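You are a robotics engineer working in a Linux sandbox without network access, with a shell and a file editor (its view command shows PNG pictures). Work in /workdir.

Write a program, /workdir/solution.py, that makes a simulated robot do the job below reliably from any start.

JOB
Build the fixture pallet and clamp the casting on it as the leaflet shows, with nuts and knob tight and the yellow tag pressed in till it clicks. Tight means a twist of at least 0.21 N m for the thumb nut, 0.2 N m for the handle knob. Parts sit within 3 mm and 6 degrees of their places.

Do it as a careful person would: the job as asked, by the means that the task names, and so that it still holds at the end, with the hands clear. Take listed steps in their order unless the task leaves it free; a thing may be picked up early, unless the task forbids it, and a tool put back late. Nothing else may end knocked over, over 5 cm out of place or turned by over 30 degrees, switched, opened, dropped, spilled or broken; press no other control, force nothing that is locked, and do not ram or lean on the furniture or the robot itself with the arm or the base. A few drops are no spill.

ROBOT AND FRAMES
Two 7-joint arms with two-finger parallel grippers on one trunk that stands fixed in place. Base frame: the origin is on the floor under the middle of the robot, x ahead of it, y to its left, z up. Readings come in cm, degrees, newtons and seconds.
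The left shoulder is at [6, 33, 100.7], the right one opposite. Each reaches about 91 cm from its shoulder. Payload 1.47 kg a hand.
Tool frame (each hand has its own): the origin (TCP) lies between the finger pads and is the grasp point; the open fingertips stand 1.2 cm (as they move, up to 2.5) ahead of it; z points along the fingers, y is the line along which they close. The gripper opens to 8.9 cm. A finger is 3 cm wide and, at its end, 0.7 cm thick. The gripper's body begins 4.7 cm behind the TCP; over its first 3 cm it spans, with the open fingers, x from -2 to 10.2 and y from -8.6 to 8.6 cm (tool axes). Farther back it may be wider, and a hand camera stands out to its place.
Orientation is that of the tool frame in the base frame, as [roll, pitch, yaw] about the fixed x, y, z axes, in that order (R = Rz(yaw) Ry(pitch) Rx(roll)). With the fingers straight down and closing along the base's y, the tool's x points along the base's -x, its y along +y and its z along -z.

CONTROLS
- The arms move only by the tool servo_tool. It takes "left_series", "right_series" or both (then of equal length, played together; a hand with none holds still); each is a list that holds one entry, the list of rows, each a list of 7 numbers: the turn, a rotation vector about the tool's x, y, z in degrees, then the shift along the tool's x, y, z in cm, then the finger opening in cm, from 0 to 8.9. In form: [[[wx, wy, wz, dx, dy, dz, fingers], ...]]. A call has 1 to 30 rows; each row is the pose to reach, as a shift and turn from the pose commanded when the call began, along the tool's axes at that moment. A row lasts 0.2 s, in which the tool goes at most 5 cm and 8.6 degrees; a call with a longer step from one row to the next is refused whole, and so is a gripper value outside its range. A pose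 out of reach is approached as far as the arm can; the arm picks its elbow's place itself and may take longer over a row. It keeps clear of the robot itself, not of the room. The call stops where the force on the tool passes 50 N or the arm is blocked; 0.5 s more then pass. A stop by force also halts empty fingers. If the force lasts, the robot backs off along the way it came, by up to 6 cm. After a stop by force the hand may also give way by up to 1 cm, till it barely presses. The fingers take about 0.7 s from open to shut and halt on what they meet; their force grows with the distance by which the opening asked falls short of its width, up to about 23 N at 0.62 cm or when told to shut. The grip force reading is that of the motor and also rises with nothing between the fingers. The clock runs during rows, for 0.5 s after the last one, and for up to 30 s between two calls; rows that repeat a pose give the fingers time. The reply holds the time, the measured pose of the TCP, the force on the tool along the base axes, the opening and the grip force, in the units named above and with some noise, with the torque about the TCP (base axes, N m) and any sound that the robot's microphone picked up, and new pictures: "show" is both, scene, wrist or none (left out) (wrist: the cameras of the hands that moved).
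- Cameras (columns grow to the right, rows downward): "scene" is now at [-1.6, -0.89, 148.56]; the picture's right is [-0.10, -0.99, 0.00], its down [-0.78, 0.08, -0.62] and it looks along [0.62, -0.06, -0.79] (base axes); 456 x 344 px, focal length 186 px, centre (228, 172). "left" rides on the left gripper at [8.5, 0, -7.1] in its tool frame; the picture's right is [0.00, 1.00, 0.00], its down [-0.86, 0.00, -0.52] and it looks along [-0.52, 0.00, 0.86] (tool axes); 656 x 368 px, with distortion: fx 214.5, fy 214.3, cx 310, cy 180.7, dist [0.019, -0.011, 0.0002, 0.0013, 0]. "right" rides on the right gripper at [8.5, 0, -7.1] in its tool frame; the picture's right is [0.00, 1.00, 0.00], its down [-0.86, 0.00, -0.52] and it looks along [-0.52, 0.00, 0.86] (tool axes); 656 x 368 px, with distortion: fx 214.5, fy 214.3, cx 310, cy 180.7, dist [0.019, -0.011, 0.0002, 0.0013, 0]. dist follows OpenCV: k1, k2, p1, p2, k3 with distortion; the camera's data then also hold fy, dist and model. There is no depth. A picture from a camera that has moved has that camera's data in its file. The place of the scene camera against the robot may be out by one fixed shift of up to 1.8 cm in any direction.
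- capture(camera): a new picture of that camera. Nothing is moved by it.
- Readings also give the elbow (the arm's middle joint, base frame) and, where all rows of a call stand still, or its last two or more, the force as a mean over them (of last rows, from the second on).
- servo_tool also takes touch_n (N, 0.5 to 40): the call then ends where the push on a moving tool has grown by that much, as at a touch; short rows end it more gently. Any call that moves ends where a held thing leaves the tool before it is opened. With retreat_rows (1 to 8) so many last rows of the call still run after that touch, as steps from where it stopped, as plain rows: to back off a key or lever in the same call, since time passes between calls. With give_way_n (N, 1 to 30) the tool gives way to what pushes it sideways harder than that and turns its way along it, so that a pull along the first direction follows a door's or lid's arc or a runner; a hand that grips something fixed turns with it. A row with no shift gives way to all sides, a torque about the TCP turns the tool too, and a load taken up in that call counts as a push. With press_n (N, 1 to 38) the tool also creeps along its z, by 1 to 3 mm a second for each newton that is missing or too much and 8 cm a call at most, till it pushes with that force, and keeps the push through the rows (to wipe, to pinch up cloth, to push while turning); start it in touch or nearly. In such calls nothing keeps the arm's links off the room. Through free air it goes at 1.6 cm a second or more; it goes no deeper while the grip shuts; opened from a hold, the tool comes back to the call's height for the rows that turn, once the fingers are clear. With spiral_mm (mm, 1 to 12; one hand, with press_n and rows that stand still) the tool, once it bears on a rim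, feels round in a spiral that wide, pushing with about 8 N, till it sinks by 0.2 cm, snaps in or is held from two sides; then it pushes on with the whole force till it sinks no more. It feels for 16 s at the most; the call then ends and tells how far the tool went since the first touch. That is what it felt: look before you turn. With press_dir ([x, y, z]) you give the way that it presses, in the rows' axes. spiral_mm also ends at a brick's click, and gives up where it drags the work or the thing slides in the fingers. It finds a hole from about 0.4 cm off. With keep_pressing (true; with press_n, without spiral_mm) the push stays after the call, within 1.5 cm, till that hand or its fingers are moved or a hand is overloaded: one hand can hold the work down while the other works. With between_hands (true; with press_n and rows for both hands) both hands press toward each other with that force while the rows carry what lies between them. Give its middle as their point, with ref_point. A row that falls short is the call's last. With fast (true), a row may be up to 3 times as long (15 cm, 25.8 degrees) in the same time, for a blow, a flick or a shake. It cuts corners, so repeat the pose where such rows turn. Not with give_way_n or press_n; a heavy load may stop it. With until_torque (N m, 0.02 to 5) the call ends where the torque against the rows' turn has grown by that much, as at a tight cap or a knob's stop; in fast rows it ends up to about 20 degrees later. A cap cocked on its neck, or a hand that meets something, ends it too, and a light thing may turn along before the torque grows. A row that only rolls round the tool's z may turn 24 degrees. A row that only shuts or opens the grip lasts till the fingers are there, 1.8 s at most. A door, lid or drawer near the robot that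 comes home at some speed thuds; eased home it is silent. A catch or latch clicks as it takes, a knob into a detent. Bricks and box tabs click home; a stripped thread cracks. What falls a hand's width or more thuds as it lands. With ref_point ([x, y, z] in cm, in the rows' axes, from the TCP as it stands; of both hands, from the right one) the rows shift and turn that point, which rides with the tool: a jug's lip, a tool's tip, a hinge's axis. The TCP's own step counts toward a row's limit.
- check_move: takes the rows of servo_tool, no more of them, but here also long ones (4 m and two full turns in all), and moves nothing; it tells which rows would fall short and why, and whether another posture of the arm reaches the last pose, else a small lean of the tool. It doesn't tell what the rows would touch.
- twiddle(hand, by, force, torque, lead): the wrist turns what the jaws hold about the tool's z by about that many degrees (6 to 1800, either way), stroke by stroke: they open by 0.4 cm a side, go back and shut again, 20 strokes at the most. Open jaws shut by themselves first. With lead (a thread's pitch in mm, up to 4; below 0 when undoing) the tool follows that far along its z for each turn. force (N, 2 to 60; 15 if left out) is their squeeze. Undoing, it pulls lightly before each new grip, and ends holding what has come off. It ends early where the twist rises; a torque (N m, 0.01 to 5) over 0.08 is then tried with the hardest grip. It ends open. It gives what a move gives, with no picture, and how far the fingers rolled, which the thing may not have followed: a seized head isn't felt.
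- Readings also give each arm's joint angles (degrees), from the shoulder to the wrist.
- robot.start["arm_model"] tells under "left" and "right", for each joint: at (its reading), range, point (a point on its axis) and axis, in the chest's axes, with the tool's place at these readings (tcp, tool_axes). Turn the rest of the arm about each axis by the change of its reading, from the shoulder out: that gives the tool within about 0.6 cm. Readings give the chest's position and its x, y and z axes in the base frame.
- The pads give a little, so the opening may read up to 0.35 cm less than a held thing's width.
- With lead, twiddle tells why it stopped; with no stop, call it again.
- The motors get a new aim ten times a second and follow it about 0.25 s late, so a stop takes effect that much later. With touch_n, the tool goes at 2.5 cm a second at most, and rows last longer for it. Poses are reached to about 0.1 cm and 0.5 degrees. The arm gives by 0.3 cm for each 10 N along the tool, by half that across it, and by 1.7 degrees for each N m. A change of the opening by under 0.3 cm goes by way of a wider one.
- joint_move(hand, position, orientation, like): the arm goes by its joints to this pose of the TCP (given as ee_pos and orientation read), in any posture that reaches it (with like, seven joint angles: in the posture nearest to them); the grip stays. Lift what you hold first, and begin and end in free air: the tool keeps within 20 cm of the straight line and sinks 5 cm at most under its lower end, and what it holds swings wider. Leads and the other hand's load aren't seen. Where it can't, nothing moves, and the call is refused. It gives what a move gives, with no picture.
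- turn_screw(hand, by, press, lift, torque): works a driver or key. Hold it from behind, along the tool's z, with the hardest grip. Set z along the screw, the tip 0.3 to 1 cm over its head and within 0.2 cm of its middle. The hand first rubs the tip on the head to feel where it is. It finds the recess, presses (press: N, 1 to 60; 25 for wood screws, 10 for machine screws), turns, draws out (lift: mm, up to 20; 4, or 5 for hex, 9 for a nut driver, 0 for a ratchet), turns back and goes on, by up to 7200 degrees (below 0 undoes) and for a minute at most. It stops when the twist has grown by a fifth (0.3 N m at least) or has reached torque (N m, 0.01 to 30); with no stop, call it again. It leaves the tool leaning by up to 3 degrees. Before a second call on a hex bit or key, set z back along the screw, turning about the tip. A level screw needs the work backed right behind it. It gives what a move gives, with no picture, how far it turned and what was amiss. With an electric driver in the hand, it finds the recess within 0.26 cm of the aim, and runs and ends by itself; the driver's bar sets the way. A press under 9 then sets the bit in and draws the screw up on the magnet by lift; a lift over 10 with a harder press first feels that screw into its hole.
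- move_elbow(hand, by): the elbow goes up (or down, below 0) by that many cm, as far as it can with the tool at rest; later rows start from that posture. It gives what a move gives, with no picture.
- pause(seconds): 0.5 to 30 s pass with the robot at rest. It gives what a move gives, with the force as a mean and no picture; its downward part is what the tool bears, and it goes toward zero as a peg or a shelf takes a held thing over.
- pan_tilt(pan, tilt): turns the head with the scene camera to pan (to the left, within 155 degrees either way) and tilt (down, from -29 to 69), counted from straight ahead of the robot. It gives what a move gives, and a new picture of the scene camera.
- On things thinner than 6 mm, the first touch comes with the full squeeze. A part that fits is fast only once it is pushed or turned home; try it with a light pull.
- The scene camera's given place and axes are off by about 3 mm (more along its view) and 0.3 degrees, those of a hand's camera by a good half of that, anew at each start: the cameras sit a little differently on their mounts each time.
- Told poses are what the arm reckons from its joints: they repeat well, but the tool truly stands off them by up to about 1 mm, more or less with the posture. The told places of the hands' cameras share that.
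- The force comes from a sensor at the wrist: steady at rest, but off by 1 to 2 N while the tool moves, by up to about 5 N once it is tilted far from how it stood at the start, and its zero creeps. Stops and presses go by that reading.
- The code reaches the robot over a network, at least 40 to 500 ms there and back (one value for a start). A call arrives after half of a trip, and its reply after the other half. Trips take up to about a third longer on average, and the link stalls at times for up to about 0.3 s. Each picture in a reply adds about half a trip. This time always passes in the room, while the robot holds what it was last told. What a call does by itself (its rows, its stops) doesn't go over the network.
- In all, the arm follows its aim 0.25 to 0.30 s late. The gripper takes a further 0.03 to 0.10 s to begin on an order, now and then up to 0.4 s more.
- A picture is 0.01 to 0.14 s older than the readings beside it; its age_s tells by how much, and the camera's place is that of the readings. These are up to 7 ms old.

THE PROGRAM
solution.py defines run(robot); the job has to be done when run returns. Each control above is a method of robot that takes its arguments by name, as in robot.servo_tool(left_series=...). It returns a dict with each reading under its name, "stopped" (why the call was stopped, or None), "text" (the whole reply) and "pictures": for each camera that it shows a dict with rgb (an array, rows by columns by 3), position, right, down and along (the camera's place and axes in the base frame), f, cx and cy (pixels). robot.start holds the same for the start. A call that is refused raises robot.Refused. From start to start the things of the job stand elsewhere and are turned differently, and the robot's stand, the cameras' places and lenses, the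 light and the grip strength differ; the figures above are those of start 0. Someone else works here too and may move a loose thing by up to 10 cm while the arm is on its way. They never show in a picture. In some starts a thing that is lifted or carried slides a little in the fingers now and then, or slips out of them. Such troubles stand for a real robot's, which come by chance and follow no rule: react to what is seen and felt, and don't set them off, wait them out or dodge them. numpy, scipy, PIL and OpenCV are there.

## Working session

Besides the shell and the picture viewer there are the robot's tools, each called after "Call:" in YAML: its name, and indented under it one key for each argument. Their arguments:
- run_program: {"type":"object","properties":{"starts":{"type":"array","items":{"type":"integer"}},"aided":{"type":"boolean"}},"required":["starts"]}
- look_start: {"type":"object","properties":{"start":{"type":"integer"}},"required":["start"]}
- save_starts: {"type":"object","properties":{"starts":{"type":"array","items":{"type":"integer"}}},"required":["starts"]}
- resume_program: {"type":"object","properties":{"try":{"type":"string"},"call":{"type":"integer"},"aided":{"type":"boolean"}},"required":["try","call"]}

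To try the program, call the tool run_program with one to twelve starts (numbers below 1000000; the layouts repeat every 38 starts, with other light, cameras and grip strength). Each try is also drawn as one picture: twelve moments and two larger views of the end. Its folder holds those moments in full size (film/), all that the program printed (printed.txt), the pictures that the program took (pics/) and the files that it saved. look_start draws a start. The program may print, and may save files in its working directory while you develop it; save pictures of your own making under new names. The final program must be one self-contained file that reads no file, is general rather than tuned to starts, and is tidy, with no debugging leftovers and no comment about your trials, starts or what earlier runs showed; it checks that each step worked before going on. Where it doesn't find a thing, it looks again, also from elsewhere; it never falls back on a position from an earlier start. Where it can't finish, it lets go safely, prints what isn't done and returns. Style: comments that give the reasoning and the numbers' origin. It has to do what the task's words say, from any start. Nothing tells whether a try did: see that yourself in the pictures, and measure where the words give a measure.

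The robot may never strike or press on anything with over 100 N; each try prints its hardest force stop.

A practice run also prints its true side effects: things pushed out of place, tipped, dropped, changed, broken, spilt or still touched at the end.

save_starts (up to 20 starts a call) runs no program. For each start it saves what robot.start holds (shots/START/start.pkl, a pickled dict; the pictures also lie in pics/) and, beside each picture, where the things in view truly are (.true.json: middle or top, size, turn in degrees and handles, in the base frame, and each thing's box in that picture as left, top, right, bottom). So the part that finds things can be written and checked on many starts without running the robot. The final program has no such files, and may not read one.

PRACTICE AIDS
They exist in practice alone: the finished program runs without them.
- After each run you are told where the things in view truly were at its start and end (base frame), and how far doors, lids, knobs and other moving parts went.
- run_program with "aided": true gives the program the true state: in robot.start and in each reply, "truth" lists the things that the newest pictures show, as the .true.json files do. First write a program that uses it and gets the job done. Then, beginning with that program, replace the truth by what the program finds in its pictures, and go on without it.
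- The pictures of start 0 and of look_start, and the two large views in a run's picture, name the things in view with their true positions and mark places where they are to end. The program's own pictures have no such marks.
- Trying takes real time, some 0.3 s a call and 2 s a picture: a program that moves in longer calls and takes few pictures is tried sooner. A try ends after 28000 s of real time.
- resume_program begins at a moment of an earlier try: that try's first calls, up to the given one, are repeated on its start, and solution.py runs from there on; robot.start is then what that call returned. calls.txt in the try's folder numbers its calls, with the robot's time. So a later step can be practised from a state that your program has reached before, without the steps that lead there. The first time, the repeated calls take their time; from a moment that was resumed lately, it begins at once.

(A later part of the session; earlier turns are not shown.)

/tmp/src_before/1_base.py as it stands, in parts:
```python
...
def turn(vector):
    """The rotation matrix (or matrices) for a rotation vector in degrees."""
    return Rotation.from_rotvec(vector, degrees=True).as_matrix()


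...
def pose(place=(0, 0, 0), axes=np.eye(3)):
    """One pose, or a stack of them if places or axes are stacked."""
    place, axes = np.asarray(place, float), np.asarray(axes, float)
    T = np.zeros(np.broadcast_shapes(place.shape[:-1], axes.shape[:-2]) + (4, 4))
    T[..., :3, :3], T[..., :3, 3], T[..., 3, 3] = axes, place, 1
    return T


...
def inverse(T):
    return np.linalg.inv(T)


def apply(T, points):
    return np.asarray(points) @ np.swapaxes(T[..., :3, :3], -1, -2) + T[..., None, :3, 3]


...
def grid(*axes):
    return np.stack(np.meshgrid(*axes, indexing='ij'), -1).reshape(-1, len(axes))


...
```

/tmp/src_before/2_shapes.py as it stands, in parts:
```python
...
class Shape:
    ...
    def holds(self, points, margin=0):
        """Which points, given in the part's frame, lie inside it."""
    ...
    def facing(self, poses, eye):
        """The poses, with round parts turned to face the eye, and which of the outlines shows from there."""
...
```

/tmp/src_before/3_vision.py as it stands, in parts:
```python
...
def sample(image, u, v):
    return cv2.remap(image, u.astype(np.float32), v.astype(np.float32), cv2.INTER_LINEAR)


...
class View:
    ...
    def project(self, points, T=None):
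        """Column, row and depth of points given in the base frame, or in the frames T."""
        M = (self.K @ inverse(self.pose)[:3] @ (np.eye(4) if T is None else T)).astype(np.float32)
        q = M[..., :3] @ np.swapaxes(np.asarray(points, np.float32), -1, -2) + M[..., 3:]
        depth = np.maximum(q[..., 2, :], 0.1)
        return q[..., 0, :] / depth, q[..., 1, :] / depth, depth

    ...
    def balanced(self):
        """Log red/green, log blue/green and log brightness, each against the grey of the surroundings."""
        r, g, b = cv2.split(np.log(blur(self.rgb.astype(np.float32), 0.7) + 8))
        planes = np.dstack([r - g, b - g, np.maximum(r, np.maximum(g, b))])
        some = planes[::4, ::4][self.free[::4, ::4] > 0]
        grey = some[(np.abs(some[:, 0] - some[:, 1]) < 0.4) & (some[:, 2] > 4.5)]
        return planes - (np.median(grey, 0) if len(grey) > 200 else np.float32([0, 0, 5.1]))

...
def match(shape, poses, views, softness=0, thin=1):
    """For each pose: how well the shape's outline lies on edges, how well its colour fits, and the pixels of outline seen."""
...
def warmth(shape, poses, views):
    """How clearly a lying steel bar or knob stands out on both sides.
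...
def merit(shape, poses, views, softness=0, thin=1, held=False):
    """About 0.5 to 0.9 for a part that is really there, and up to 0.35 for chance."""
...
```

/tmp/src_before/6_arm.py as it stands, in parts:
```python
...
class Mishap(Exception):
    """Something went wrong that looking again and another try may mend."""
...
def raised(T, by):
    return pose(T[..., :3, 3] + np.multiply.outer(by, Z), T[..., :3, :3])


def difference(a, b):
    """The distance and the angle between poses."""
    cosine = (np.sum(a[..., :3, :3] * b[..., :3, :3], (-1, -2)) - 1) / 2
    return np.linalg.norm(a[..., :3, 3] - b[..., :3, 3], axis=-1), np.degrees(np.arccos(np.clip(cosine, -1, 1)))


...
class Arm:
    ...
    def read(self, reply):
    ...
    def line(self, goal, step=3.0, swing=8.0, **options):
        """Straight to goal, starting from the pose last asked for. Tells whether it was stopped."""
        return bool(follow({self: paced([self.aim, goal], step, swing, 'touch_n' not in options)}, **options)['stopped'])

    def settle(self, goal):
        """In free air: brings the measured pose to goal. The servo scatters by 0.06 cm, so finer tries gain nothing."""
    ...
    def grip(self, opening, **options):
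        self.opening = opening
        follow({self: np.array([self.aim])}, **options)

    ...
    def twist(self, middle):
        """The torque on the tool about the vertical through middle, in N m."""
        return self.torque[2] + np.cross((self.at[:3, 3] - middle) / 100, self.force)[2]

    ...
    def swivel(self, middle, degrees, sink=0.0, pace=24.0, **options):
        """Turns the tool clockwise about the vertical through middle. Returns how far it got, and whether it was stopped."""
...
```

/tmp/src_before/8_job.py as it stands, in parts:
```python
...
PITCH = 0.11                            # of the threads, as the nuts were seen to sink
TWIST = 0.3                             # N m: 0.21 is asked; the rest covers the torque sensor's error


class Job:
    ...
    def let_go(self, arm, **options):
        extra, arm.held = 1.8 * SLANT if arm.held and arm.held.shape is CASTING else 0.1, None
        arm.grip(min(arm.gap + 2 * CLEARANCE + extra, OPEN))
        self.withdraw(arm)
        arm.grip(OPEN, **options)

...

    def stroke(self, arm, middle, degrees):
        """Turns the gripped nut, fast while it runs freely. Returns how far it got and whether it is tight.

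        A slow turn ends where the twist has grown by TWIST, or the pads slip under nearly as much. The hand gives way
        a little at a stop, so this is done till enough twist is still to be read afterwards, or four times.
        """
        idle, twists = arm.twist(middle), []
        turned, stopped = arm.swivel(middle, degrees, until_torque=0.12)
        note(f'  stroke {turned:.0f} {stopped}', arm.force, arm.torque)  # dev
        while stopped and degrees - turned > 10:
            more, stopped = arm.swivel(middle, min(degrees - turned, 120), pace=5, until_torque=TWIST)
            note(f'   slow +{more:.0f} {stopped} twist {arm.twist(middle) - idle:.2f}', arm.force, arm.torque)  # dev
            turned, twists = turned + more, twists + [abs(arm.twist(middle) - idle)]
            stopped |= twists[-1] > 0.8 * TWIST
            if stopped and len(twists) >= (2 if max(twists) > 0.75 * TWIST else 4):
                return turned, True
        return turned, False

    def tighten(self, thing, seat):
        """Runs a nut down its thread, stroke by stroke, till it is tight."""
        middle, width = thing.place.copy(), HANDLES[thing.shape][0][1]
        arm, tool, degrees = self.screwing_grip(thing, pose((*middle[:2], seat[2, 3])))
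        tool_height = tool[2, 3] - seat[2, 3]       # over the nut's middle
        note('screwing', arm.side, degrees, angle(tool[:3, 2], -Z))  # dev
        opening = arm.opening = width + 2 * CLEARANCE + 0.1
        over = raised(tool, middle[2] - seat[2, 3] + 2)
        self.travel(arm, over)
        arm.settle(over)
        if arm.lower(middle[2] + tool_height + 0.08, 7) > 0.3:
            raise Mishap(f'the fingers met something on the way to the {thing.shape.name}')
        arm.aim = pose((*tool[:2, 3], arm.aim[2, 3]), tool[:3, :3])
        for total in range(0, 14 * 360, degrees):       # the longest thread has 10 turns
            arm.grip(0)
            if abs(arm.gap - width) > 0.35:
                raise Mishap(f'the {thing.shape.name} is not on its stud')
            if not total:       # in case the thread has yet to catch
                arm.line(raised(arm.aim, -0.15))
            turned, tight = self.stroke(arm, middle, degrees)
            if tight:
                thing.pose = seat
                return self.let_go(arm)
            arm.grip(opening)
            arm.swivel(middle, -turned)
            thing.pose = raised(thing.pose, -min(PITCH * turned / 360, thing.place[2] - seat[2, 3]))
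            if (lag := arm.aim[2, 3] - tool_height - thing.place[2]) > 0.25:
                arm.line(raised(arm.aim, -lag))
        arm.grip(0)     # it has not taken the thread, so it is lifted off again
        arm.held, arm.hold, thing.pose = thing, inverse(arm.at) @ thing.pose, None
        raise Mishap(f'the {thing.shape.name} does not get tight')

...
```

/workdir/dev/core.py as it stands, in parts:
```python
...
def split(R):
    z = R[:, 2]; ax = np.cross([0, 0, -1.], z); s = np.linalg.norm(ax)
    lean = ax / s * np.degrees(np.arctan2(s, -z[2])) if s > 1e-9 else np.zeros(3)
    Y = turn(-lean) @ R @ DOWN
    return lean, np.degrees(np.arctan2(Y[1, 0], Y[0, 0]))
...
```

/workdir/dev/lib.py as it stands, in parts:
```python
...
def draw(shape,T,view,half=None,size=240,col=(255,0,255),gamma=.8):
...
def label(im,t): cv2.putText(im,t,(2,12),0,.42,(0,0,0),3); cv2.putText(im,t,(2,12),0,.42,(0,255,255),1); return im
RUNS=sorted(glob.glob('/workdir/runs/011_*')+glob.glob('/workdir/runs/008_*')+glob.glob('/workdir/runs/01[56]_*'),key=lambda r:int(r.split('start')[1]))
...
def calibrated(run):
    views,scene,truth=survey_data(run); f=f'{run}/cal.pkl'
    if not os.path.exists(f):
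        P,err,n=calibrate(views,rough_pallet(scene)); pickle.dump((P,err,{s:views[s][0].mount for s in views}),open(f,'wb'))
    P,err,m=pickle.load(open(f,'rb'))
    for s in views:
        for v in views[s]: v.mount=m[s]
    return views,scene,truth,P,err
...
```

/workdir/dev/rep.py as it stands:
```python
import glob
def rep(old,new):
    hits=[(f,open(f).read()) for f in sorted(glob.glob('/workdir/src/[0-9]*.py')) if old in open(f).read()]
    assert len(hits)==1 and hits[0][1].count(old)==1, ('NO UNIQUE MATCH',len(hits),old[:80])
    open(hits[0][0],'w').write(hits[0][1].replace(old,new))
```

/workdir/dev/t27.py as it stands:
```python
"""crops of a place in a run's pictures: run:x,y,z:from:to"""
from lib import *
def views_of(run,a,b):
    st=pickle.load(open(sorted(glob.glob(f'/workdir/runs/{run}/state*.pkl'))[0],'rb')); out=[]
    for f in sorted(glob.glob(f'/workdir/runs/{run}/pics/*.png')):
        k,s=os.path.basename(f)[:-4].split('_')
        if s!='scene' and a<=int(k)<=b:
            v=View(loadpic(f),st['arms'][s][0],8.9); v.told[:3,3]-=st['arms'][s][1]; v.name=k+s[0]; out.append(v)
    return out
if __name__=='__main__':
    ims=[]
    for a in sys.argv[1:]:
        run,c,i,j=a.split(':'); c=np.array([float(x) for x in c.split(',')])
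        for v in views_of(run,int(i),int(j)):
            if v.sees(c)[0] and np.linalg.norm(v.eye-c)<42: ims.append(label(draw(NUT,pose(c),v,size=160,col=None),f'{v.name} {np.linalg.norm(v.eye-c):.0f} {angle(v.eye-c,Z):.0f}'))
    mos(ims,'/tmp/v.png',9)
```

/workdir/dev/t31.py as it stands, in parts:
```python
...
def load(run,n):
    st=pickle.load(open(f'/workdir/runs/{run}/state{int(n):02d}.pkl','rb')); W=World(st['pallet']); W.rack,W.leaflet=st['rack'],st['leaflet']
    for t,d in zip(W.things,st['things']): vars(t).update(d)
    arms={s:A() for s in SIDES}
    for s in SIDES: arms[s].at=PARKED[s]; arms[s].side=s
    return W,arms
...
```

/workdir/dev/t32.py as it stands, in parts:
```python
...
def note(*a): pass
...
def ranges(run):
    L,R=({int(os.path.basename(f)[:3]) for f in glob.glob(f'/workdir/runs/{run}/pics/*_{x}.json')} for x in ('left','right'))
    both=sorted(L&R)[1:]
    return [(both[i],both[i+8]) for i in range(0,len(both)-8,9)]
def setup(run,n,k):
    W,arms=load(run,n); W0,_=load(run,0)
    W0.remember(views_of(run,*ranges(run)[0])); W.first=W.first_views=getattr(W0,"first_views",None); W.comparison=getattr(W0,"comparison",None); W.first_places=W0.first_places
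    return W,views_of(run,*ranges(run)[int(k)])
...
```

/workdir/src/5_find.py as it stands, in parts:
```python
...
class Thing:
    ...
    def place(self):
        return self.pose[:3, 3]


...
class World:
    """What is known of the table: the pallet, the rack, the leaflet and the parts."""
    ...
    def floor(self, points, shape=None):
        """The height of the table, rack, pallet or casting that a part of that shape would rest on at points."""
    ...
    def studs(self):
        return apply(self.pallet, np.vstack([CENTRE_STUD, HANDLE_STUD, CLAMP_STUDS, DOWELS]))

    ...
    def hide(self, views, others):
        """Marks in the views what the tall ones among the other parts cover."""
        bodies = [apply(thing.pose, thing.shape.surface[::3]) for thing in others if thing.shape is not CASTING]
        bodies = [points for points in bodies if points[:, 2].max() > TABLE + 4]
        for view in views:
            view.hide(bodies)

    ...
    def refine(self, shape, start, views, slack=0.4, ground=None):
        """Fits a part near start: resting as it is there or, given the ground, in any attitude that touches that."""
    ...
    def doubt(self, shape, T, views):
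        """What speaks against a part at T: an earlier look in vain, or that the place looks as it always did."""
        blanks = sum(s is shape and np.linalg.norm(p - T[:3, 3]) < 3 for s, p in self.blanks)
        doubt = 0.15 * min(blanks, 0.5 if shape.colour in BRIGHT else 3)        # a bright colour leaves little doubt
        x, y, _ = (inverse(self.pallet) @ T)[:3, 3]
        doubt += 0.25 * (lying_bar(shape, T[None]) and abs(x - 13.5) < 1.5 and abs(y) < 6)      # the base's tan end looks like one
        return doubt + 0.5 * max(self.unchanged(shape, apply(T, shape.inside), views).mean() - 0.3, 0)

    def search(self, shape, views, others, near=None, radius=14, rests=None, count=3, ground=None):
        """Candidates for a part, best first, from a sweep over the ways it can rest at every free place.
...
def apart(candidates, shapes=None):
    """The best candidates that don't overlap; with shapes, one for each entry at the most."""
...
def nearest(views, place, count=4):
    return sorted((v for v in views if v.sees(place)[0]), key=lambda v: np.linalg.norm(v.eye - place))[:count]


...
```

```bash
cd /workdir/dev; cat > /tmp/e.py <<'E'
from rep import rep
import re
s=open('/workdir/src/8_job.py').read()
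a=s.index('    def stroke(self, arm, middle, degrees):'); b=s.index('    def tighten(self, thing, seat):')
rep(s[a:b],'''    def pull_up(self, arm, middle, degrees):
        """Grips a seated nut anew and turns it in small steps; returns the twists read at rest and how far it went.

        The twist rises by 0.011 N m a degree. If the pads slip, it peaks every 30 degrees as they pass the head's corners.
        """
        idle, twists = arm.twist(middle), []        # the sensor's zero depends on how the hand leans
        arm.grip(0)
        while len(twists) < min(degrees, 39) // 3 and sum(twist > TWIST for twist in twists) < 2:
            arm.swivel(middle, 3)
            twists.append(arm.twist(middle) - idle)
        note('  pull up', np.array(twists), arm.force, arm.reply[arm.side + '_grip_force'])  # dev
        return twists

''')
a=s.index('        for total in range(0, 14 * 360, degrees):'); b=s.index('        arm.grip(0)     # it has not taken the thread')
rep(s[a:b],'''        start, twists = arm.aim, [0, 0]
        for total in range(0, 14 * 360, degrees):       # the longest thread has 10 turns
            arm.grip(0)
            if abs(arm.gap - width) > 0.35:
                raise Mishap(f'the {thing.shape.name} is not on its stud')
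            if not total:       # in case the thread has yet to catch
                arm.line(raised(arm.aim, -0.15))
            turned, stopped = arm.swivel(middle, degrees, until_torque=0.12)
            note(f'  stroke {turned:.0f} {stopped}', arm.force, arm.torque)  # dev
            arm.grip(opening)
            arm.swivel(middle, -turned)
            thing.pose = raised(thing.pose, -min(PITCH * turned / 360, thing.place[2] - seat[2, 3]))
            start[2, 3] = thing.place[2] + tool_height + 0.05
            if stopped or difference(arm.at, start)[0] > 0.25:
                arm.settle(start)
            if stopped:
                more = self.pull_up(arm, middle, degrees)
                twists = sorted(twists + more)
                # The second highest reading counts, since a single one may be the sensor's noise.
                if twists[-2] > TIGHT + 0.04 or len(twists) > 50 and twists[-2] > TIGHT / 2:
                    if twists[-2] < TIGHT:
                        print(f'The pads slip on the {thing.shape.name} at {twists[-2]:.2f} N m; it may not be tight.')
                    thing.pose = seat
                    return self.let_go(arm)
                arm.grip(opening)
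                arm.swivel(middle, -3 * len(more))
''')
rep('''TWIST = 0.3                             # N m: 0.21 is asked; the rest covers the torque sensor's error
''','''TIGHT, TWIST = 0.21, 0.3                # N m: what is asked, and what is aimed at
''')
rep('''        """Grips a seated nut anew and turns it in small steps; returns the twists read at rest and how far it went.''','''        """Grips a seated nut anew and turns it in steps of 3 degrees; returns the twists, read at rest after each.''')
E
PYTHONPATH=. python /tmp/e.py; sed -n '/def pull_up/,/the job/p' ../src/8_job.py; head -3 ../runs/023_start82/calls.txt; cd ..; grep -A60 "=== step 0" runs/023_start87/notes.txt | grep -v "^    <" | cut -c1-200 | head -60
```

```text
    def pull_up(self, arm, middle, degrees):
        """Grips a seated nut anew and turns it in steps of 3 degrees; returns the twists, read at rest after each.

        The twist rises by 0.011 N m a degree. If the pads slip, it peaks every 30 degrees as they pass the head's corners.
        """
        idle, twists = arm.twist(middle), []        # the sensor's zero depends on how the hand leans
        arm.grip(0)
        while len(twists) < min(degrees, 39) // 3 and sum(twist > TWIST for twist in twists) < 2:
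            arm.swivel(middle, 3)
            twists.append(arm.twist(middle) - idle)
        note('  pull up', np.array(twists), arm.force, arm.reply[arm.side + '_grip_force'])  # dev
        return twists

    def tighten(self, thing, seat):
        """Runs a nut down its thread, stroke by stroke, till it is tight."""
        middle, width = thing.place.copy(), HANDLES[thing.shape][0][1]
        arm, tool, degrees = self.screwing_grip(thing, pose((*middle[:2], seat[2, 3])))
        tool_height = tool[2, 3] - seat[2, 3]       # over the nut's middle
        note('screwing', arm.side, degrees, angle(tool[:3, 2], -Z))  # dev
        opening = arm.opening = width + 2 * CLEARANCE + 0.1
        over = raised(tool, middle[2] - seat[2, 3] + 2)
        self.travel(arm, over)
        arm.settle(over)
        if arm.lower(middle[2] + tool_height + 0.08, 7) > 0.3:
            raise Mishap(f'the fingers met something on the way to the {thing.shape.name}')
        arm.aim = pose((*tool[:2, 3], arm.aim[2, 3]), tool[:3, :3])
        start, twists = arm.aim, [0, 0]
        for total in range(0, 14 * 360, degrees):       # the longest thread has 10 turns
            arm.grip(0)
            if abs(arm.gap - width) > 0.35:
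                raise Mishap(f'the {thing.shape.name} is not on its stud')
            if not total:       # in case the thread has yet to catch
                arm.line(raised(arm.aim, -0.15))
            turned, stopped = arm.swivel(middle, degrees, until_torque=0.12)
            note(f'  stroke {turned:.0f} {stopped}', arm.force, arm.torque)  # dev
            arm.grip(opening)
            arm.swivel(middle, -turned)
            thing.pose = raised(thing.pose, -min(PITCH * turned / 360, thing.place[2] - seat[2, 3]))
            start[2, 3] = thing.place[2] + tool_height + 0.05
            if stopped or difference(arm.at, start)[0] > 0.25:
                arm.settle(start)
            if stopped:
                more = self.pull_up(arm, middle, degrees)
                twists = sorted(twists + more)
                # The second highest reading counts, since a single one may be the sensor's noise.
                if twists[-2] > TIGHT + 0.04 or len(twists) > 50 and twists[-2] > TIGHT / 2:
                    if twists[-2] < TIGHT:
                        print(f'The pads slip on the {thing.shape.name} at {twists[-2]:.2f} N m; it may not be tight.')
                    thing.pose = seat
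                    return self.let_go(arm)
                arm.grip(opening)
                arm.swivel(middle, -3 * len(more))
        arm.grip(0)     # it has not taken the thread, so it is lifted off again
        arm.held, arm.hold, thing.pose = thing, inverse(arm.at) @ thing.pose, None
        raise Mishap(f'the {thing.shape.name} does not get tight')

    # ---------------------------------------------------------------- the job
1 5.4 s servo_tool
2 6.5 s servo_tool
3 8.0 s pan_tilt
[12 35s cpu31] === step 0 rest post real 98
[12 35s cpu32] plan <rest post [47.02  7.64 77.95] z[-0.  1.  0.] yaw 90 m0.46> left cost inf 
[15 76s cpu32] unwound right [-34.1  12.9   2.1  87.3  -0.3  79.8 -32.1]
[16 81s cpu32]   snap0 rest post look -0.18 was 0.46 [ 0.34 -0.27  0.  ] 
[17 86s cpu33] second look <rest post ?>
[18 91s cpu35] seek <rest post [58.83  0.85 78.25] z[ 0.98  0.2  -0.  ] yaw -168 m0.36>
[19 96s cpu37] sought <rest post ?>
[19 96s cpu37] seek <rest post ?>
[20 102s cpu39] sought <rest post [41.72 -6.34 75.94] z[ 0.05 -1.   -0.03] yaw 10 m0.23 lean>
[20 102s cpu39]   snap1 rest post sought 0.23 
[20 102s cpu39]   snap2 rest post sought 0.23 
[31 138s cpu69] survey again rack (array([ 62.17, -23.14,  74.8 ]), np.float64(0.7923420083426689)) leaflet [94.08 -0.6  87.77]
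[31 138s cpu69] plan <rest post [ 48.71 -39.72  77.3 ] z[0. 0. 1.] yaw 0 m0.23> right cost 3.5 final True lean 30->30 w 2.1 hold [-0.4   0.    2.99] goal [70.35 10.05 79.4 ]
[33 172s cpu70] unwound left [-34.2  13.    2.4  87.1  -0.6  79.9 -31.8]
[34 178s cpu70]   snap3 rest post look 0.15 was 0.23 [0.65 0.82 0.  ] TRUE[ 0.94 -2.3   0.  ] tilt 0/0
[35 183s cpu71] second look <rest post ?>
[36 188s cpu74] seek <rest post [ 45.54 -25.48  75.65] z[ 0.05 -0.99  0.09] yaw -14 m0.36 lean>
[37 194s cpu76] sought <rest post [ 51.59 -27.97  77.62] z[-0.35  0.82  0.46] yaw 76 m0.35 lean>
[37 194s cpu76]   snap4 rest post sought 0.35 
[37 194s cpu76]   snap5 rest post sought 0.35 
[37 194s cpu76] seek <rest post [ 51.59 -27.97  77.62] z[-0.35  0.82  0.46] yaw 76 m0.35 lean>
[38 200s cpu80] sought <rest post [ 45.57 -24.58  75.65] z[ 0.02 -1.    0.08] yaw -14 m0.29 lean>
[38 200s cpu80]   snap6 rest post sought 0.29 TRUE[-2.67 -1.92  1.65] tilt 0/86
[38 200s cpu80]   snap7 rest post sought 0.29 TRUE[-2.67 -1.92  1.65] tilt 0/86
[49 237s cpu113] survey again rack (array([ 62.17, -23.14,  74.8 ]), np.float64(0.7645191369215938)) leaflet [94.08 -0.6  87.77]
```

```bash
cd /workdir; grep -E "survey|<rest post|=== step [0-4] " runs/023_start87/notes.txt | grep -v "seek\|sought\|snap" | cut -c1-160 | head -70
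```

```text
[12 35s cpu31] survey [62.95  6.04 77.2 ] 0.08 {'left': array([-0.  , -0.06, -0.02]), 'right': array([0.  , 0.06, 0.01])} 17 rack (array([ 62.18, -23.14,  74.8 
    <rest post [ 50.36 -41.25  77.3 ] z[0. 0. 1.] yaw 0 m0.79>
    <rest post [ 42.91 -26.51  77.3 ] z[0. 0. 1.] yaw 0 m0.55>
    <rest post [ 81.9  -11.93  75.05] z[ 1.    0.02 -0.  ] yaw -179 m0.62>
    <rest post [47.02  7.64 77.95] z[-0.  1.  0.] yaw 90 m0.46>
[12 35s cpu31] === step 0 rest post real 98
[12 35s cpu32] plan <rest post [47.02  7.64 77.95] z[-0.  1.  0.] yaw 90 m0.46> left cost inf 
[17 86s cpu33] second look <rest post ?>
[31 138s cpu69] survey again rack (array([ 62.17, -23.14,  74.8 ]), np.float64(0.7923420083426689)) leaflet [94.08 -0.6  87.77]
    <rest post [ 50.36 -41.25  77.3 ] z[0. 0. 1.] yaw 0 m0.75>
    <rest post [ 42.88 -26.52  77.3 ] z[0. 0. 1.] yaw 0 m0.66>
    <rest post [ 81.87 -11.96  75.05] z[ 1.    0.03 -0.  ] yaw -178 m0.63>
    <rest post [ 48.71 -39.72  77.3 ] z[0. 0. 1.] yaw 0 m0.23>
[31 138s cpu69] plan <rest post [ 48.71 -39.72  77.3 ] z[0. 0. 1.] yaw 0 m0.23> right cost 3.5 final True lean 30->30 w 2.1 hold [-0.4   0.    2.99] goal [70.35
[35 183s cpu71] second look <rest post ?>
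[49 237s cpu113] survey again rack (array([ 62.17, -23.14,  74.8 ]), np.float64(0.7645191369215938)) leaflet [94.08 -0.6  87.77]
    <rest post [ 42.9  -26.51  77.3 ] z[0. 0. 1.] yaw 0 m0.68>
    <rest post [ 50.36 -41.25  77.3 ] z[0. 0. 1.] yaw 0 m0.57>
    <rest post [ 81.92 -11.97  75.05] z[ 1.    0.02 -0.  ] yaw -179 m0.60>
    <rest post ?>
[49 237s cpu114] plan <rest post [ 42.9  -26.51  77.3 ] z[0. 0. 1.] yaw 0 m0.68> left cost 1.0 final True lean 15->15 w 2.1 hold [0.39 0.   2.17] goal [70.35 10
[51 276s cpu115] plan <rest post [ 42.86 -26.53  77.3 ] z[0. 0. 1.] yaw 0 m0.68> left cost 0.6 final True lean 15->15 w 2.1 hold [0.39 0.   2.17] goal [70.35 10
[63 302s cpu116] === step 1 rest post real 388
[63 302s cpu117] plan <rest post [ 50.36 -41.25  77.3 ] z[0. 0. 1.] yaw 0 m0.57> right cost 1.3 final True lean 30->30 w 2.1 hold [0.4  0.   2.09] goal [70.36  
[65 310s cpu117] plan <rest post [ 50.42 -41.33  77.3 ] z[0. 0. 1.] yaw 0 m0.57> right cost 1.0 final True lean 30->30 w 2.1 hold [0.4  0.   2.09] goal [70.36  
[77 334s cpu118] === step 2 rest post real 416
[77 334s cpu123] plan <rest post [ 81.92 -11.97  75.05] z[ 1.    0.02 -0.  ] yaw -179 m0.60> right cost 8.4 final False lean 30->30 w 2.1 hold [-0.69  0.    1.9
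[79 350s cpu124] second look <rest post [ 81.83 -12.    75.05] z[ 1.    0.02 -0.  ] yaw -179 m0.65>
[79 350s cpu129] plan <rest post [ 81.83 -12.    75.05] z[ 1.    0.02 -0.  ] yaw -179 m0.65> right cost 8.3 final False lean 30->30 w 2.1 hold [0.69 0.   1.9 ] 
[81 366s cpu135] plan <rest post [ 81.86 -11.95  75.05] z[ 1.    0.02 -0.  ] yaw -179 m0.65> right cost 8.0 final False lean 30->30 w 2.1 hold [0.69 0.   1.9 ] 
[94 397s cpu136] plan <rest post [ 52.86 -21.58  76.65] z[-1.  0.  0.] yaw 180 m0.65> left cost 2.9 final True lean 30->60 w 2.1 hold [0.69 0.   2.7 ] goal [55.
[97 411s cpu137] second look <rest post [ 52.74 -21.58  76.65] z[-1.    0.02 -0.  ] yaw -1 m0.89>
[97 411s cpu138] plan <rest post [ 52.74 -21.58  76.65] z[-1.    0.02 -0.  ] yaw -1 m0.89> left cost 2.9 final True lean 30->60 w 2.1 hold [0.69 0.   2.7 ] goal
[98 416s cpu138] plan <rest post [ 52.76 -21.53  76.65] z[-1.    0.02 -0.  ] yaw -1 m0.89> left cost 2.5 final True lean 30->60 w 2.1 hold [0.69 0.   2.7 ] goal
[109 439s cpu139] === step 3 rest post real 509
[121 476s cpu177] survey again rack (array([ 62.17, -23.15,  74.8 ]), np.float64(0.8047225934796567)) leaflet [94.08 -0.6  87.77]
    <rest post [70.35 10.05 79.4 ] z[0. 0. 1.] yaw 0 m0.68 placed>
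    <rest post [70.36  2.05 79.4 ] z[0. 0. 1.] yaw 0 m0.57 placed>
    <rest post [55.55 10.03 79.4 ] z[0. 0. 1.] yaw 0 m0.89 placed>
    <rest post [ 85.28 -13.5   77.29] z[-0.11 -0.99  0.11] yaw -166 m0.53 lean>
[121 476s cpu182] plan <rest post [ 85.28 -13.5   77.29] z[-0.11 -0.99  0.11] yaw -166 m0.53 lean> right cost 9.8 final False lean 45->0 w 6.6 hold [1.   0.   1
[124 518s cpu183] second look <rest post ?>
[139 572s cpu228] survey again rack (array([ 62.17, -23.15,  74.8 ]), np.float64(0.8178845183115849)) leaflet [94.08 -0.6  87.77]
    <rest post [70.35 10.05 79.4 ] z[0. 0. 1.] yaw 0 m0.68 placed>
    <rest post [70.36  2.05 79.4 ] z[0. 0. 1.] yaw 0 m0.57 placed>
    <rest post [55.55 10.03 79.4 ] z[0. 0. 1.] yaw 0 m0.89 placed>
    <rest post [ 72.44 -40.98  75.05] z[-0.01 -1.   -0.  ] yaw 90 m0.41>
[139 572s cpu232] plan <rest post [ 72.44 -40.98  75.05] z[-0.01 -1.   -0.  ] yaw 90 m0.41> right cost 7.0 final False lean 0->0 w 2.1 hold [-0.8  0.   1.7] goa
[143 618s cpu234] second look <rest post [ 72.19 -40.98  75.05] z[-0.05 -1.    0.  ] yaw -93 m0.39>
[143 618s cpu234] plan <rest post [ 72.19 -40.98  75.05] z[-0.05 -1.    0.  ] yaw -93 m0.39> right cost 4.5 final True lean 30->60 w 2.1 hold [0.69 0.   2.7 ] g
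[144 622s cpu235] plan <rest post [ 72.29 -41.01  75.05] z[-0.03 -1.    0.  ] yaw -92 m0.39> right cost 4.4 final True lean 30->60 w 2.1 hold [0.69 0.   2.7 ] g
[157 648s cpu235] === step 4 tag real 775
```

View /workdir/runs/023_start87/snaps0.jpg

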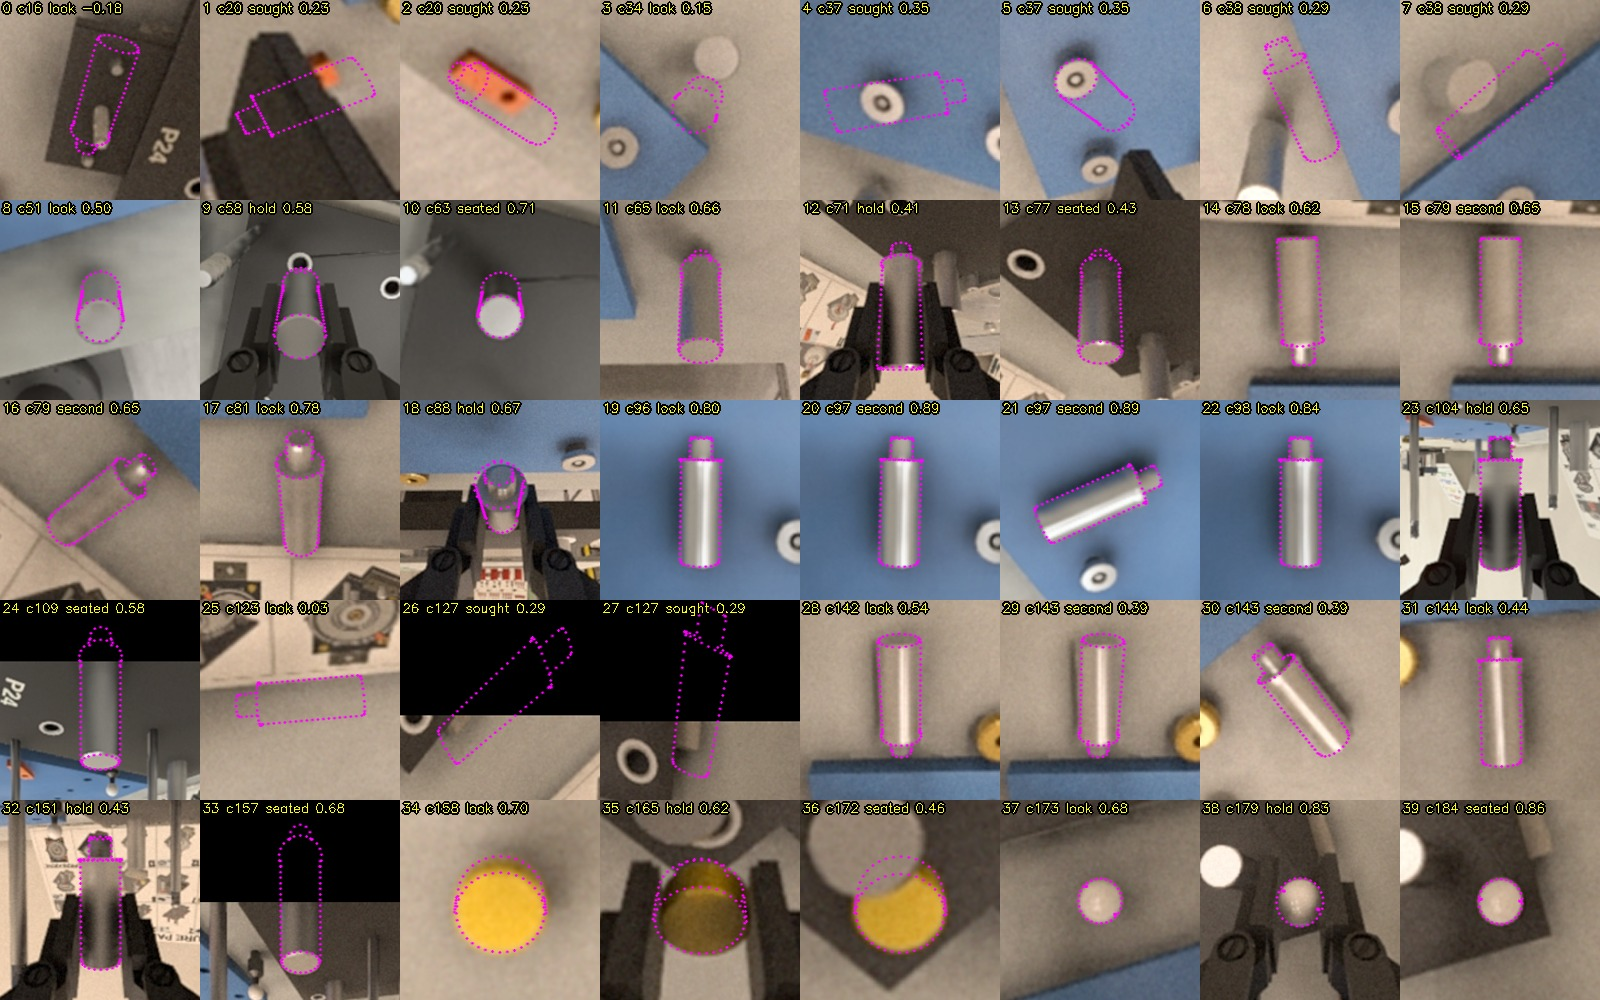

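```bash
cd /workdir/dev; cat t34.py | head -50; ls ../runs/023_start87/pics | grep png | head -50 | tr '\n' ' '
```

```text
"""identify on all repeated surveys, against truth"""
from t32 import *
import re
cv2.setNumThreads(1)
def cases():
    for d in sorted(glob.glob('/workdir/runs/019_*')+glob.glob('/workdir/runs/022_*')):
        if not os.path.exists(d+'/notes.txt'): continue
        run=os.path.basename(d); step=0; k=0; seen=set()
        for l in open(d+'/notes.txt'):
            if '=== step' in l: step=int(l.split('=== step')[1].split()[0])
            if 'survey again' in l:
                k+=1
                if k<len(ranges(run)) and step not in seen: seen.add(step); yield run,step,k
def one(c):
    run,step,k=c; W,views=setup(run,step,k); a,b=ranges(run)[k]; truth={}
    for f in sorted(glob.glob(f'/workdir/runs/{run}/pics/*.true.json')):
        if a<=int(os.path.basename(f)[:3])<=b:
            d=json.load(open(f))
            for t in (d if isinstance(d,list) else d['things']): truth[(t['name'].replace('data ',''),tuple(np.round(t['centre'])))]=t
    t0=time.time(); W.find_rack(views); W.identify(W.loose(),views); out=f'{run} step {step} survey {k} {time.time()-t0:.0f}s'
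    for th in W.loose():
        ok=th.pose is not None and any(n==th.shape.name and np.linalg.norm(th.place-t['centre'])<1 for (n,_),t in truth.items())
        if not ok: out+=f' [{th.shape.name[-4:]} '+('NONE' if th.pose is None else f'{th.place.round(0)} m{th.merit:.2f} @{angle(th.pose[:3,2],Z):.0f}')+']'
    for (n,_),t in truth.items():
        if n in KINDS and not any(th.pose is not None and th.shape.name==n and np.linalg.norm(th.place-t['centre'])<1.2 for th in W.things): out+=f'\n     MISSED {n} {t["centre"]} {t["tilt"]}'
    return out
if __name__=='__main__':
    from multiprocessing import Pool
    C=[c for c in cases() if len(sys.argv)<2 or f'{c[0]}:{c[2]}' in sys.argv[1:]]; print(len(C))
    with Pool(2,maxtasksperchild=1) as p:
        for o in p.imap(one,C): print(o,flush=True)
000_left.png 000_right.png 000_scene.png 004_scene.png 005_left.png 005_right.png 006_left.png 006_right.png 007_left.png 007_right.png 009_left.png 009_right.png 010_left.png 010_right.png 012_left.png 012_right.png 014_left.png 014_right.png 015_left.png 015_right.png 017_left.png 017_right.png 024_right.png 026_right.png 027_right.png 029_right.png 031_right.png 036_left.png 036_right.png 037_left.png 037_right.png 038_left.png 038_right.png 040_left.png 040_right.png 041_left.png 041_right.png 042_left.png 042_right.png 044_left.png 044_right.png 045_left.png 045_right.png 046_left.png 046_right.png 051_right.png 052_right.png 054_right.png 055_right.png 057_right.png 
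```

```bash
cd /workdir/dev; cat t32.py | head -40; cat > q.py <<'E'
from t32 import *
run='023_start87'; print(ranges(run)); ims=[]
for k in range(5):
    W,V=setup(run,0 if k<3 else 3,k)
    others=[t for t in W.others() if not (t.shape is POST and t.merit<.5)]
    W.hide(V,others)
    T,s=max((W.refine(POST,pose((72.4,-41,75.05),turn(Z*y)@LYING),V) for y in (-90,90)),key=lambda r:r[1])
    T0=pose((72.4,-41,75.05),turn(Z*-91)@LYING)[None]; N=nearest(V,T[:3,3])
    print(k,T[:3,3],T[:3,2],round(s,2),'at truth',merit(POST,T0,N),'edge',match(POST,T0,N)[0],'warm',warmth(POST,T0,N),'coarse',merit(POST,T0,V,3,4),merit(POST,T0,V,1.5,2), 'doubt',W.doubt(POST,T,V))
    print('    ',[(t.place.round(0).tolist(),round(t.merit,2)) for t in W.search(POST,V,others,rests=RESTS[POST][1:2],count=4)][:5])
    if k<3: ims+=[label(draw(POST,T0[0],v,half=55,size=260),f'{merit(POST,T0,[v])[0]:.2f} {warmth(POST,T0,[v])[0]:.2f}') for v in N]
mos(ims,'/tmp/a.png',4)
E
python q.py
```

```text
"""candidates for a shape in a run's k-th survey: run:state:shape:k[:x,y,r]"""
from lib import *
from t27 import views_of
from t31 import load
def note(*a): pass
@functools.cache
def ranges(run):
    L,R=({int(os.path.basename(f)[:3]) for f in glob.glob(f'/workdir/runs/{run}/pics/*_{x}.json')} for x in ('left','right'))
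    both=sorted(L&R)[1:]
    return [(both[i],both[i+8]) for i in range(0,len(both)-8,9)]
def setup(run,n,k):
    W,arms=load(run,n); W0,_=load(run,0)
    W0.remember(views_of(run,*ranges(run)[0])); W.first=W.first_views=getattr(W0,"first_views",None); W.comparison=getattr(W0,"comparison",None); W.first_places=W0.first_places
    return W,views_of(run,*ranges(run)[int(k)])
if __name__=='__main__':
    ims=[]
    for a in sys.argv[1:]:
        if ':' not in a: print(a,ranges(a)); continue
        run,n,name,k,*c=a.split(':'); W,views=setup(run,n,k); shape=globals()[name]
        others=[t for t in W.others() if t.placed or t.shape is not shape]; W.hide(views,others); t0=time.time()
        near,r=(None,14) if not c else (np.array(eval(c[0])[:2]+(0,)),eval(c[0])[2])
        found=apart(W.search(shape,views,others,near,r,count=4)); print(a,len(views),f'{time.time()-t0:.0f}s')
        for t in found[:6]:
            old=nearest(W.first,t.place); 
            print('  ',t.place,t.pose[:3,2],f'm {t.merit:.2f} old {merit(shape,t.pose[None],old)[0] if old else -9:.2f} warm {warmth(shape,t.pose[None],nearest(views,t.place))[0]:.2f}')
            ims.append(label(draw(shape,t.pose,(nearest(views,t.place) or views)[0],size=150),f'{t.merit:.2f} {t.place[0]:.0f},{t.place[1]:.0f}'))
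        ims+= [ims[-1]*0]*(-len(ims)%6)
    if ims: mos(ims,'/tmp/v.png',6)
[(5, 17), (36, 46), (61, 71), (144, 153), (165, 173)]
0 [ 72.42 -40.98  75.05] [-0.01 -1.    0.  ] 0.38 at truth [0.37] edge [0.33] warm [0.43] coarse [0.41] [0.37] doubt 0.3499999940395355
     [([47.0, 8.0, 78.0], np.float64(0.51)), ([47.0, 8.0, 78.0], np.float64(0.51)), ([45.0, -27.0, 75.0], np.float64(0.19)), ([45.0, -25.0, 75.0], np.float64(0.16))]
1 [ 72.41 -40.97  75.05] [-0.01 -1.    0.  ] 0.45 at truth [0.44] edge [0.31] warm [0.61] coarse [0.44] [0.41] doubt 0.31465500593185425
     [([47.0, 7.0, 78.0], np.float64(0.33)), ([45.0, -28.0, 75.0], np.float64(0.19)), ([45.0, -26.0, 75.0], np.float64(0.18)), ([45.0, -25.0, 75.0], np.float64(0.18)), ([67.0, -8.0, 75.0], np.float64(0.02))]
2 [ 72.41 -40.99  75.05] [-0.02 -1.    0.  ] 0.44 at truth [0.44] edge [0.33] warm [0.57] coarse [0.44] [0.41] doubt 0.2697460651397705
     [([47.0, 8.0, 78.0], np.float64(0.32)), ([45.0, -26.0, 75.0], np.float64(0.19)), ([45.0, -25.0, 75.0], np.float64(0.19)), ([45.0, -27.0, 75.0], np.float64(0.18))]
3 [ 72.46 -40.99  75.05] [-0.01 -1.    0.  ] 0.48 at truth [0.45] edge [0.27] warm [0.71] coarse [0.48] [0.45] doubt 0.1105797290802002
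     [([72.0, -41.0, 75.0], np.float64(0.37)), ([47.0, 8.0, 78.0], np.float64(0.32)), ([47.0, 6.0, 78.0], np.float64(0.26)), ([75.0, 1.0, 78.0], np.float64(0.17)), ([45.0, -23.0, 75.0], np.float64(0.04))]
4 [ 72.44 -40.98  75.05] [-0. -1.  0.] 0.42 at truth [0.41] edge [0.29] warm [0.59] coarse [0.42] [0.4] doubt 0.0
     [([72.0, -41.0, 75.0], np.float64(0.41)), ([47.0, 5.0, 78.0], np.float64(0.34)), ([47.0, 7.0, 78.0], np.float64(0.32)), ([91.0, 23.0, 75.0], np.float64(0.3)), ([77.0, 8.0, 77.0], np.float64(-0.36))]
```

View /tmp/a.png

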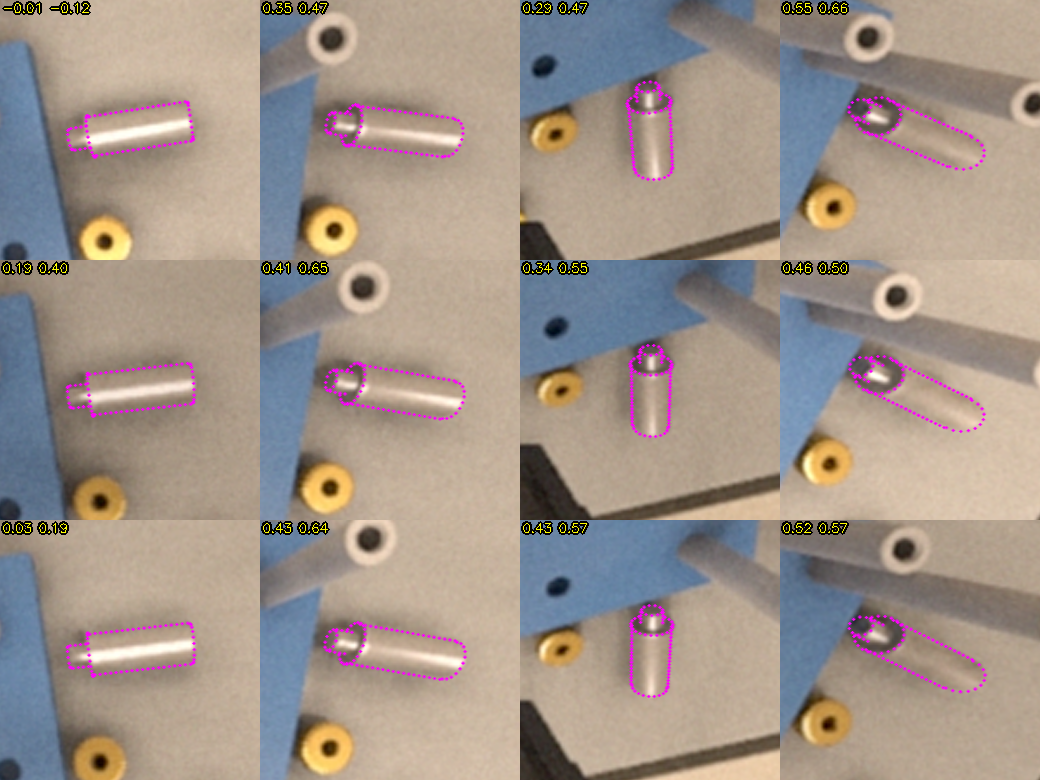

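```bash
cd /workdir/dev; cat > /tmp/e.py <<'E'
from rep import rep
rep('''        if shape not in self.first_places:
            return np.zeros(len(points))
        elsewhere = np.linalg.norm(points[:, None, :2] - self.first_places[shape][:, :2], axis=2).min(1) > shape.radius + 1
''','''        places = self.first_places.get(shape)
        # If one of them has turned out not to be there, the true one may have been overlooked.
        if places is None or any(s is shape and np.linalg.norm(places - p, axis=1).min() < 1 for s, p in self.blanks):
            return np.zeros(len(points))
        elsewhere = np.linalg.norm(points[:, None, :2] - places[:, :2], axis=2).min(1) > shape.radius + 1
''')
rep('''        return doubt + 0.5 * max(''','''        if not self.comparison:     # parts get onto the pallet only by falling
            return doubt + 0.2 * (self.floor(T[:3, 3], CASTING) > PLATE - 1)
        return doubt + 0.5 * max(''')
rep('''        pins = self.studs()[:4, :2]
''','''        if shape.round:     # lying, it can't have a stud or a dowel through it
            feet = apply(inverse(poses), np.c_[self.studs()[:, :2], np.full(6, PLATE + 0.7)])
            clear &= ~shape.holds(feet).any(1, keepdims=True) | (abs(poses[:, 2, 2:3]) > 0.5)
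        pins = self.studs()[:4, :2]
''')
E
PYTHONPATH=. python /tmp/e.py; cat > t35.py <<'E'
"""streak cue on true lying posts and on phantoms"""
from t32 import *
cv2.setNumThreads(1)
def streak(shape,poses,views):
    radius, low, high = shape.solids[0]
    points = grid([0], np.array([-1.6,-.7,-.35,0,.35,.7,1.6]) * radius, np.linspace(low + 0.3, high - 0.3, 6)); out=[]
    for view in views:
        u,v,d=view.project(points, shape.facing(poses, view.eye)[0]); L=sample(view.balanced()[...,2],u,v).reshape(7,6)
        out.append(np.median(L[1:6].max(0)-L[[0,6]].max(0)))
    return np.array(out)
def one(run):
    if run.startswith('023'):
        W,V=setup(run,0,0); W.comparison=None; W.first_places={}
    else:
        views,scene,truth,P,err=calibrated(run); V=views['left']+views['right']
        W=World(P); W.rack,W.leaflet=pickle.load(open(run+'/fix.pkl','rb'))
        for th,(n,T,m,l) in zip(W.things,pickle.load(open(run+'/found.pkl','rb'))): th.pose,th.merit,th.leaning=T,m,l
    others=[t for t in W.others() if not (t.shape is POST and t.pose[2,2]<.5)]; W.hide(V,others)
    out=run[-7:]
    for t in apart(W.search(POST,V,others,rests=RESTS[POST][1:2],count=5))[:4]:
        N=nearest(V,t.place); out+=f'\n   {t.place.round(0)} m{t.merit:.2f} w{warmth(POST,t.pose[None],N)[0]:.2f} {streak(POST,t.pose[None],N)}'
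    return out
if __name__=='__main__':
    from multiprocessing import Pool
    with Pool(2,maxtasksperchild=2) as p:
        for o in p.imap(one,['023_start87']+[r for r in RUNS if r.split('start')[1] in '5 8 11 17 21 22 23 24 37 3 0'.split()]): print(o,flush=True)
E
python t35.py
```

```text
multiprocessing.pool.RemoteTraceback: 
"""
Traceback (most recent call last):
  File "/workdir/dev/t35.py", line 21, in one
    N=nearest(V,t.place); out+=f'\n   {t.place.round(0)} m{t.merit:.2f} w{warmth(POST,t.pose[None],N)[0]:.2f} {streak(POST,t.pose[None],N)}'
                                                          ^^^^^^^^^^^^^
TypeError: unsupported format string passed to numpy.ndarray.__format__
"""

The above exception was the direct cause of the following exception:

Traceback (most recent call last):
  File "/workdir/dev/t35.py", line 26, in <module>
    for o in p.imap(one,['023_start87']+[r for r in RUNS if r.split('start')[1] in '5 8 11 17 21 22 23 24 37 3 0'.split()]): print(o,flush=True)
             ~~~~~~^^^^^^^^^^^^^^^^^^^^^^^^^^^^^^^^^^^^^^^^^^^^^^^^^^^^^^^^^^^^^^^^^^^^^^^^^^^^^^^^^^^^^^^^^^^^^^^^^^^^^^^^
TypeError: unsupported format string passed to numpy.ndarray.__format__
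```

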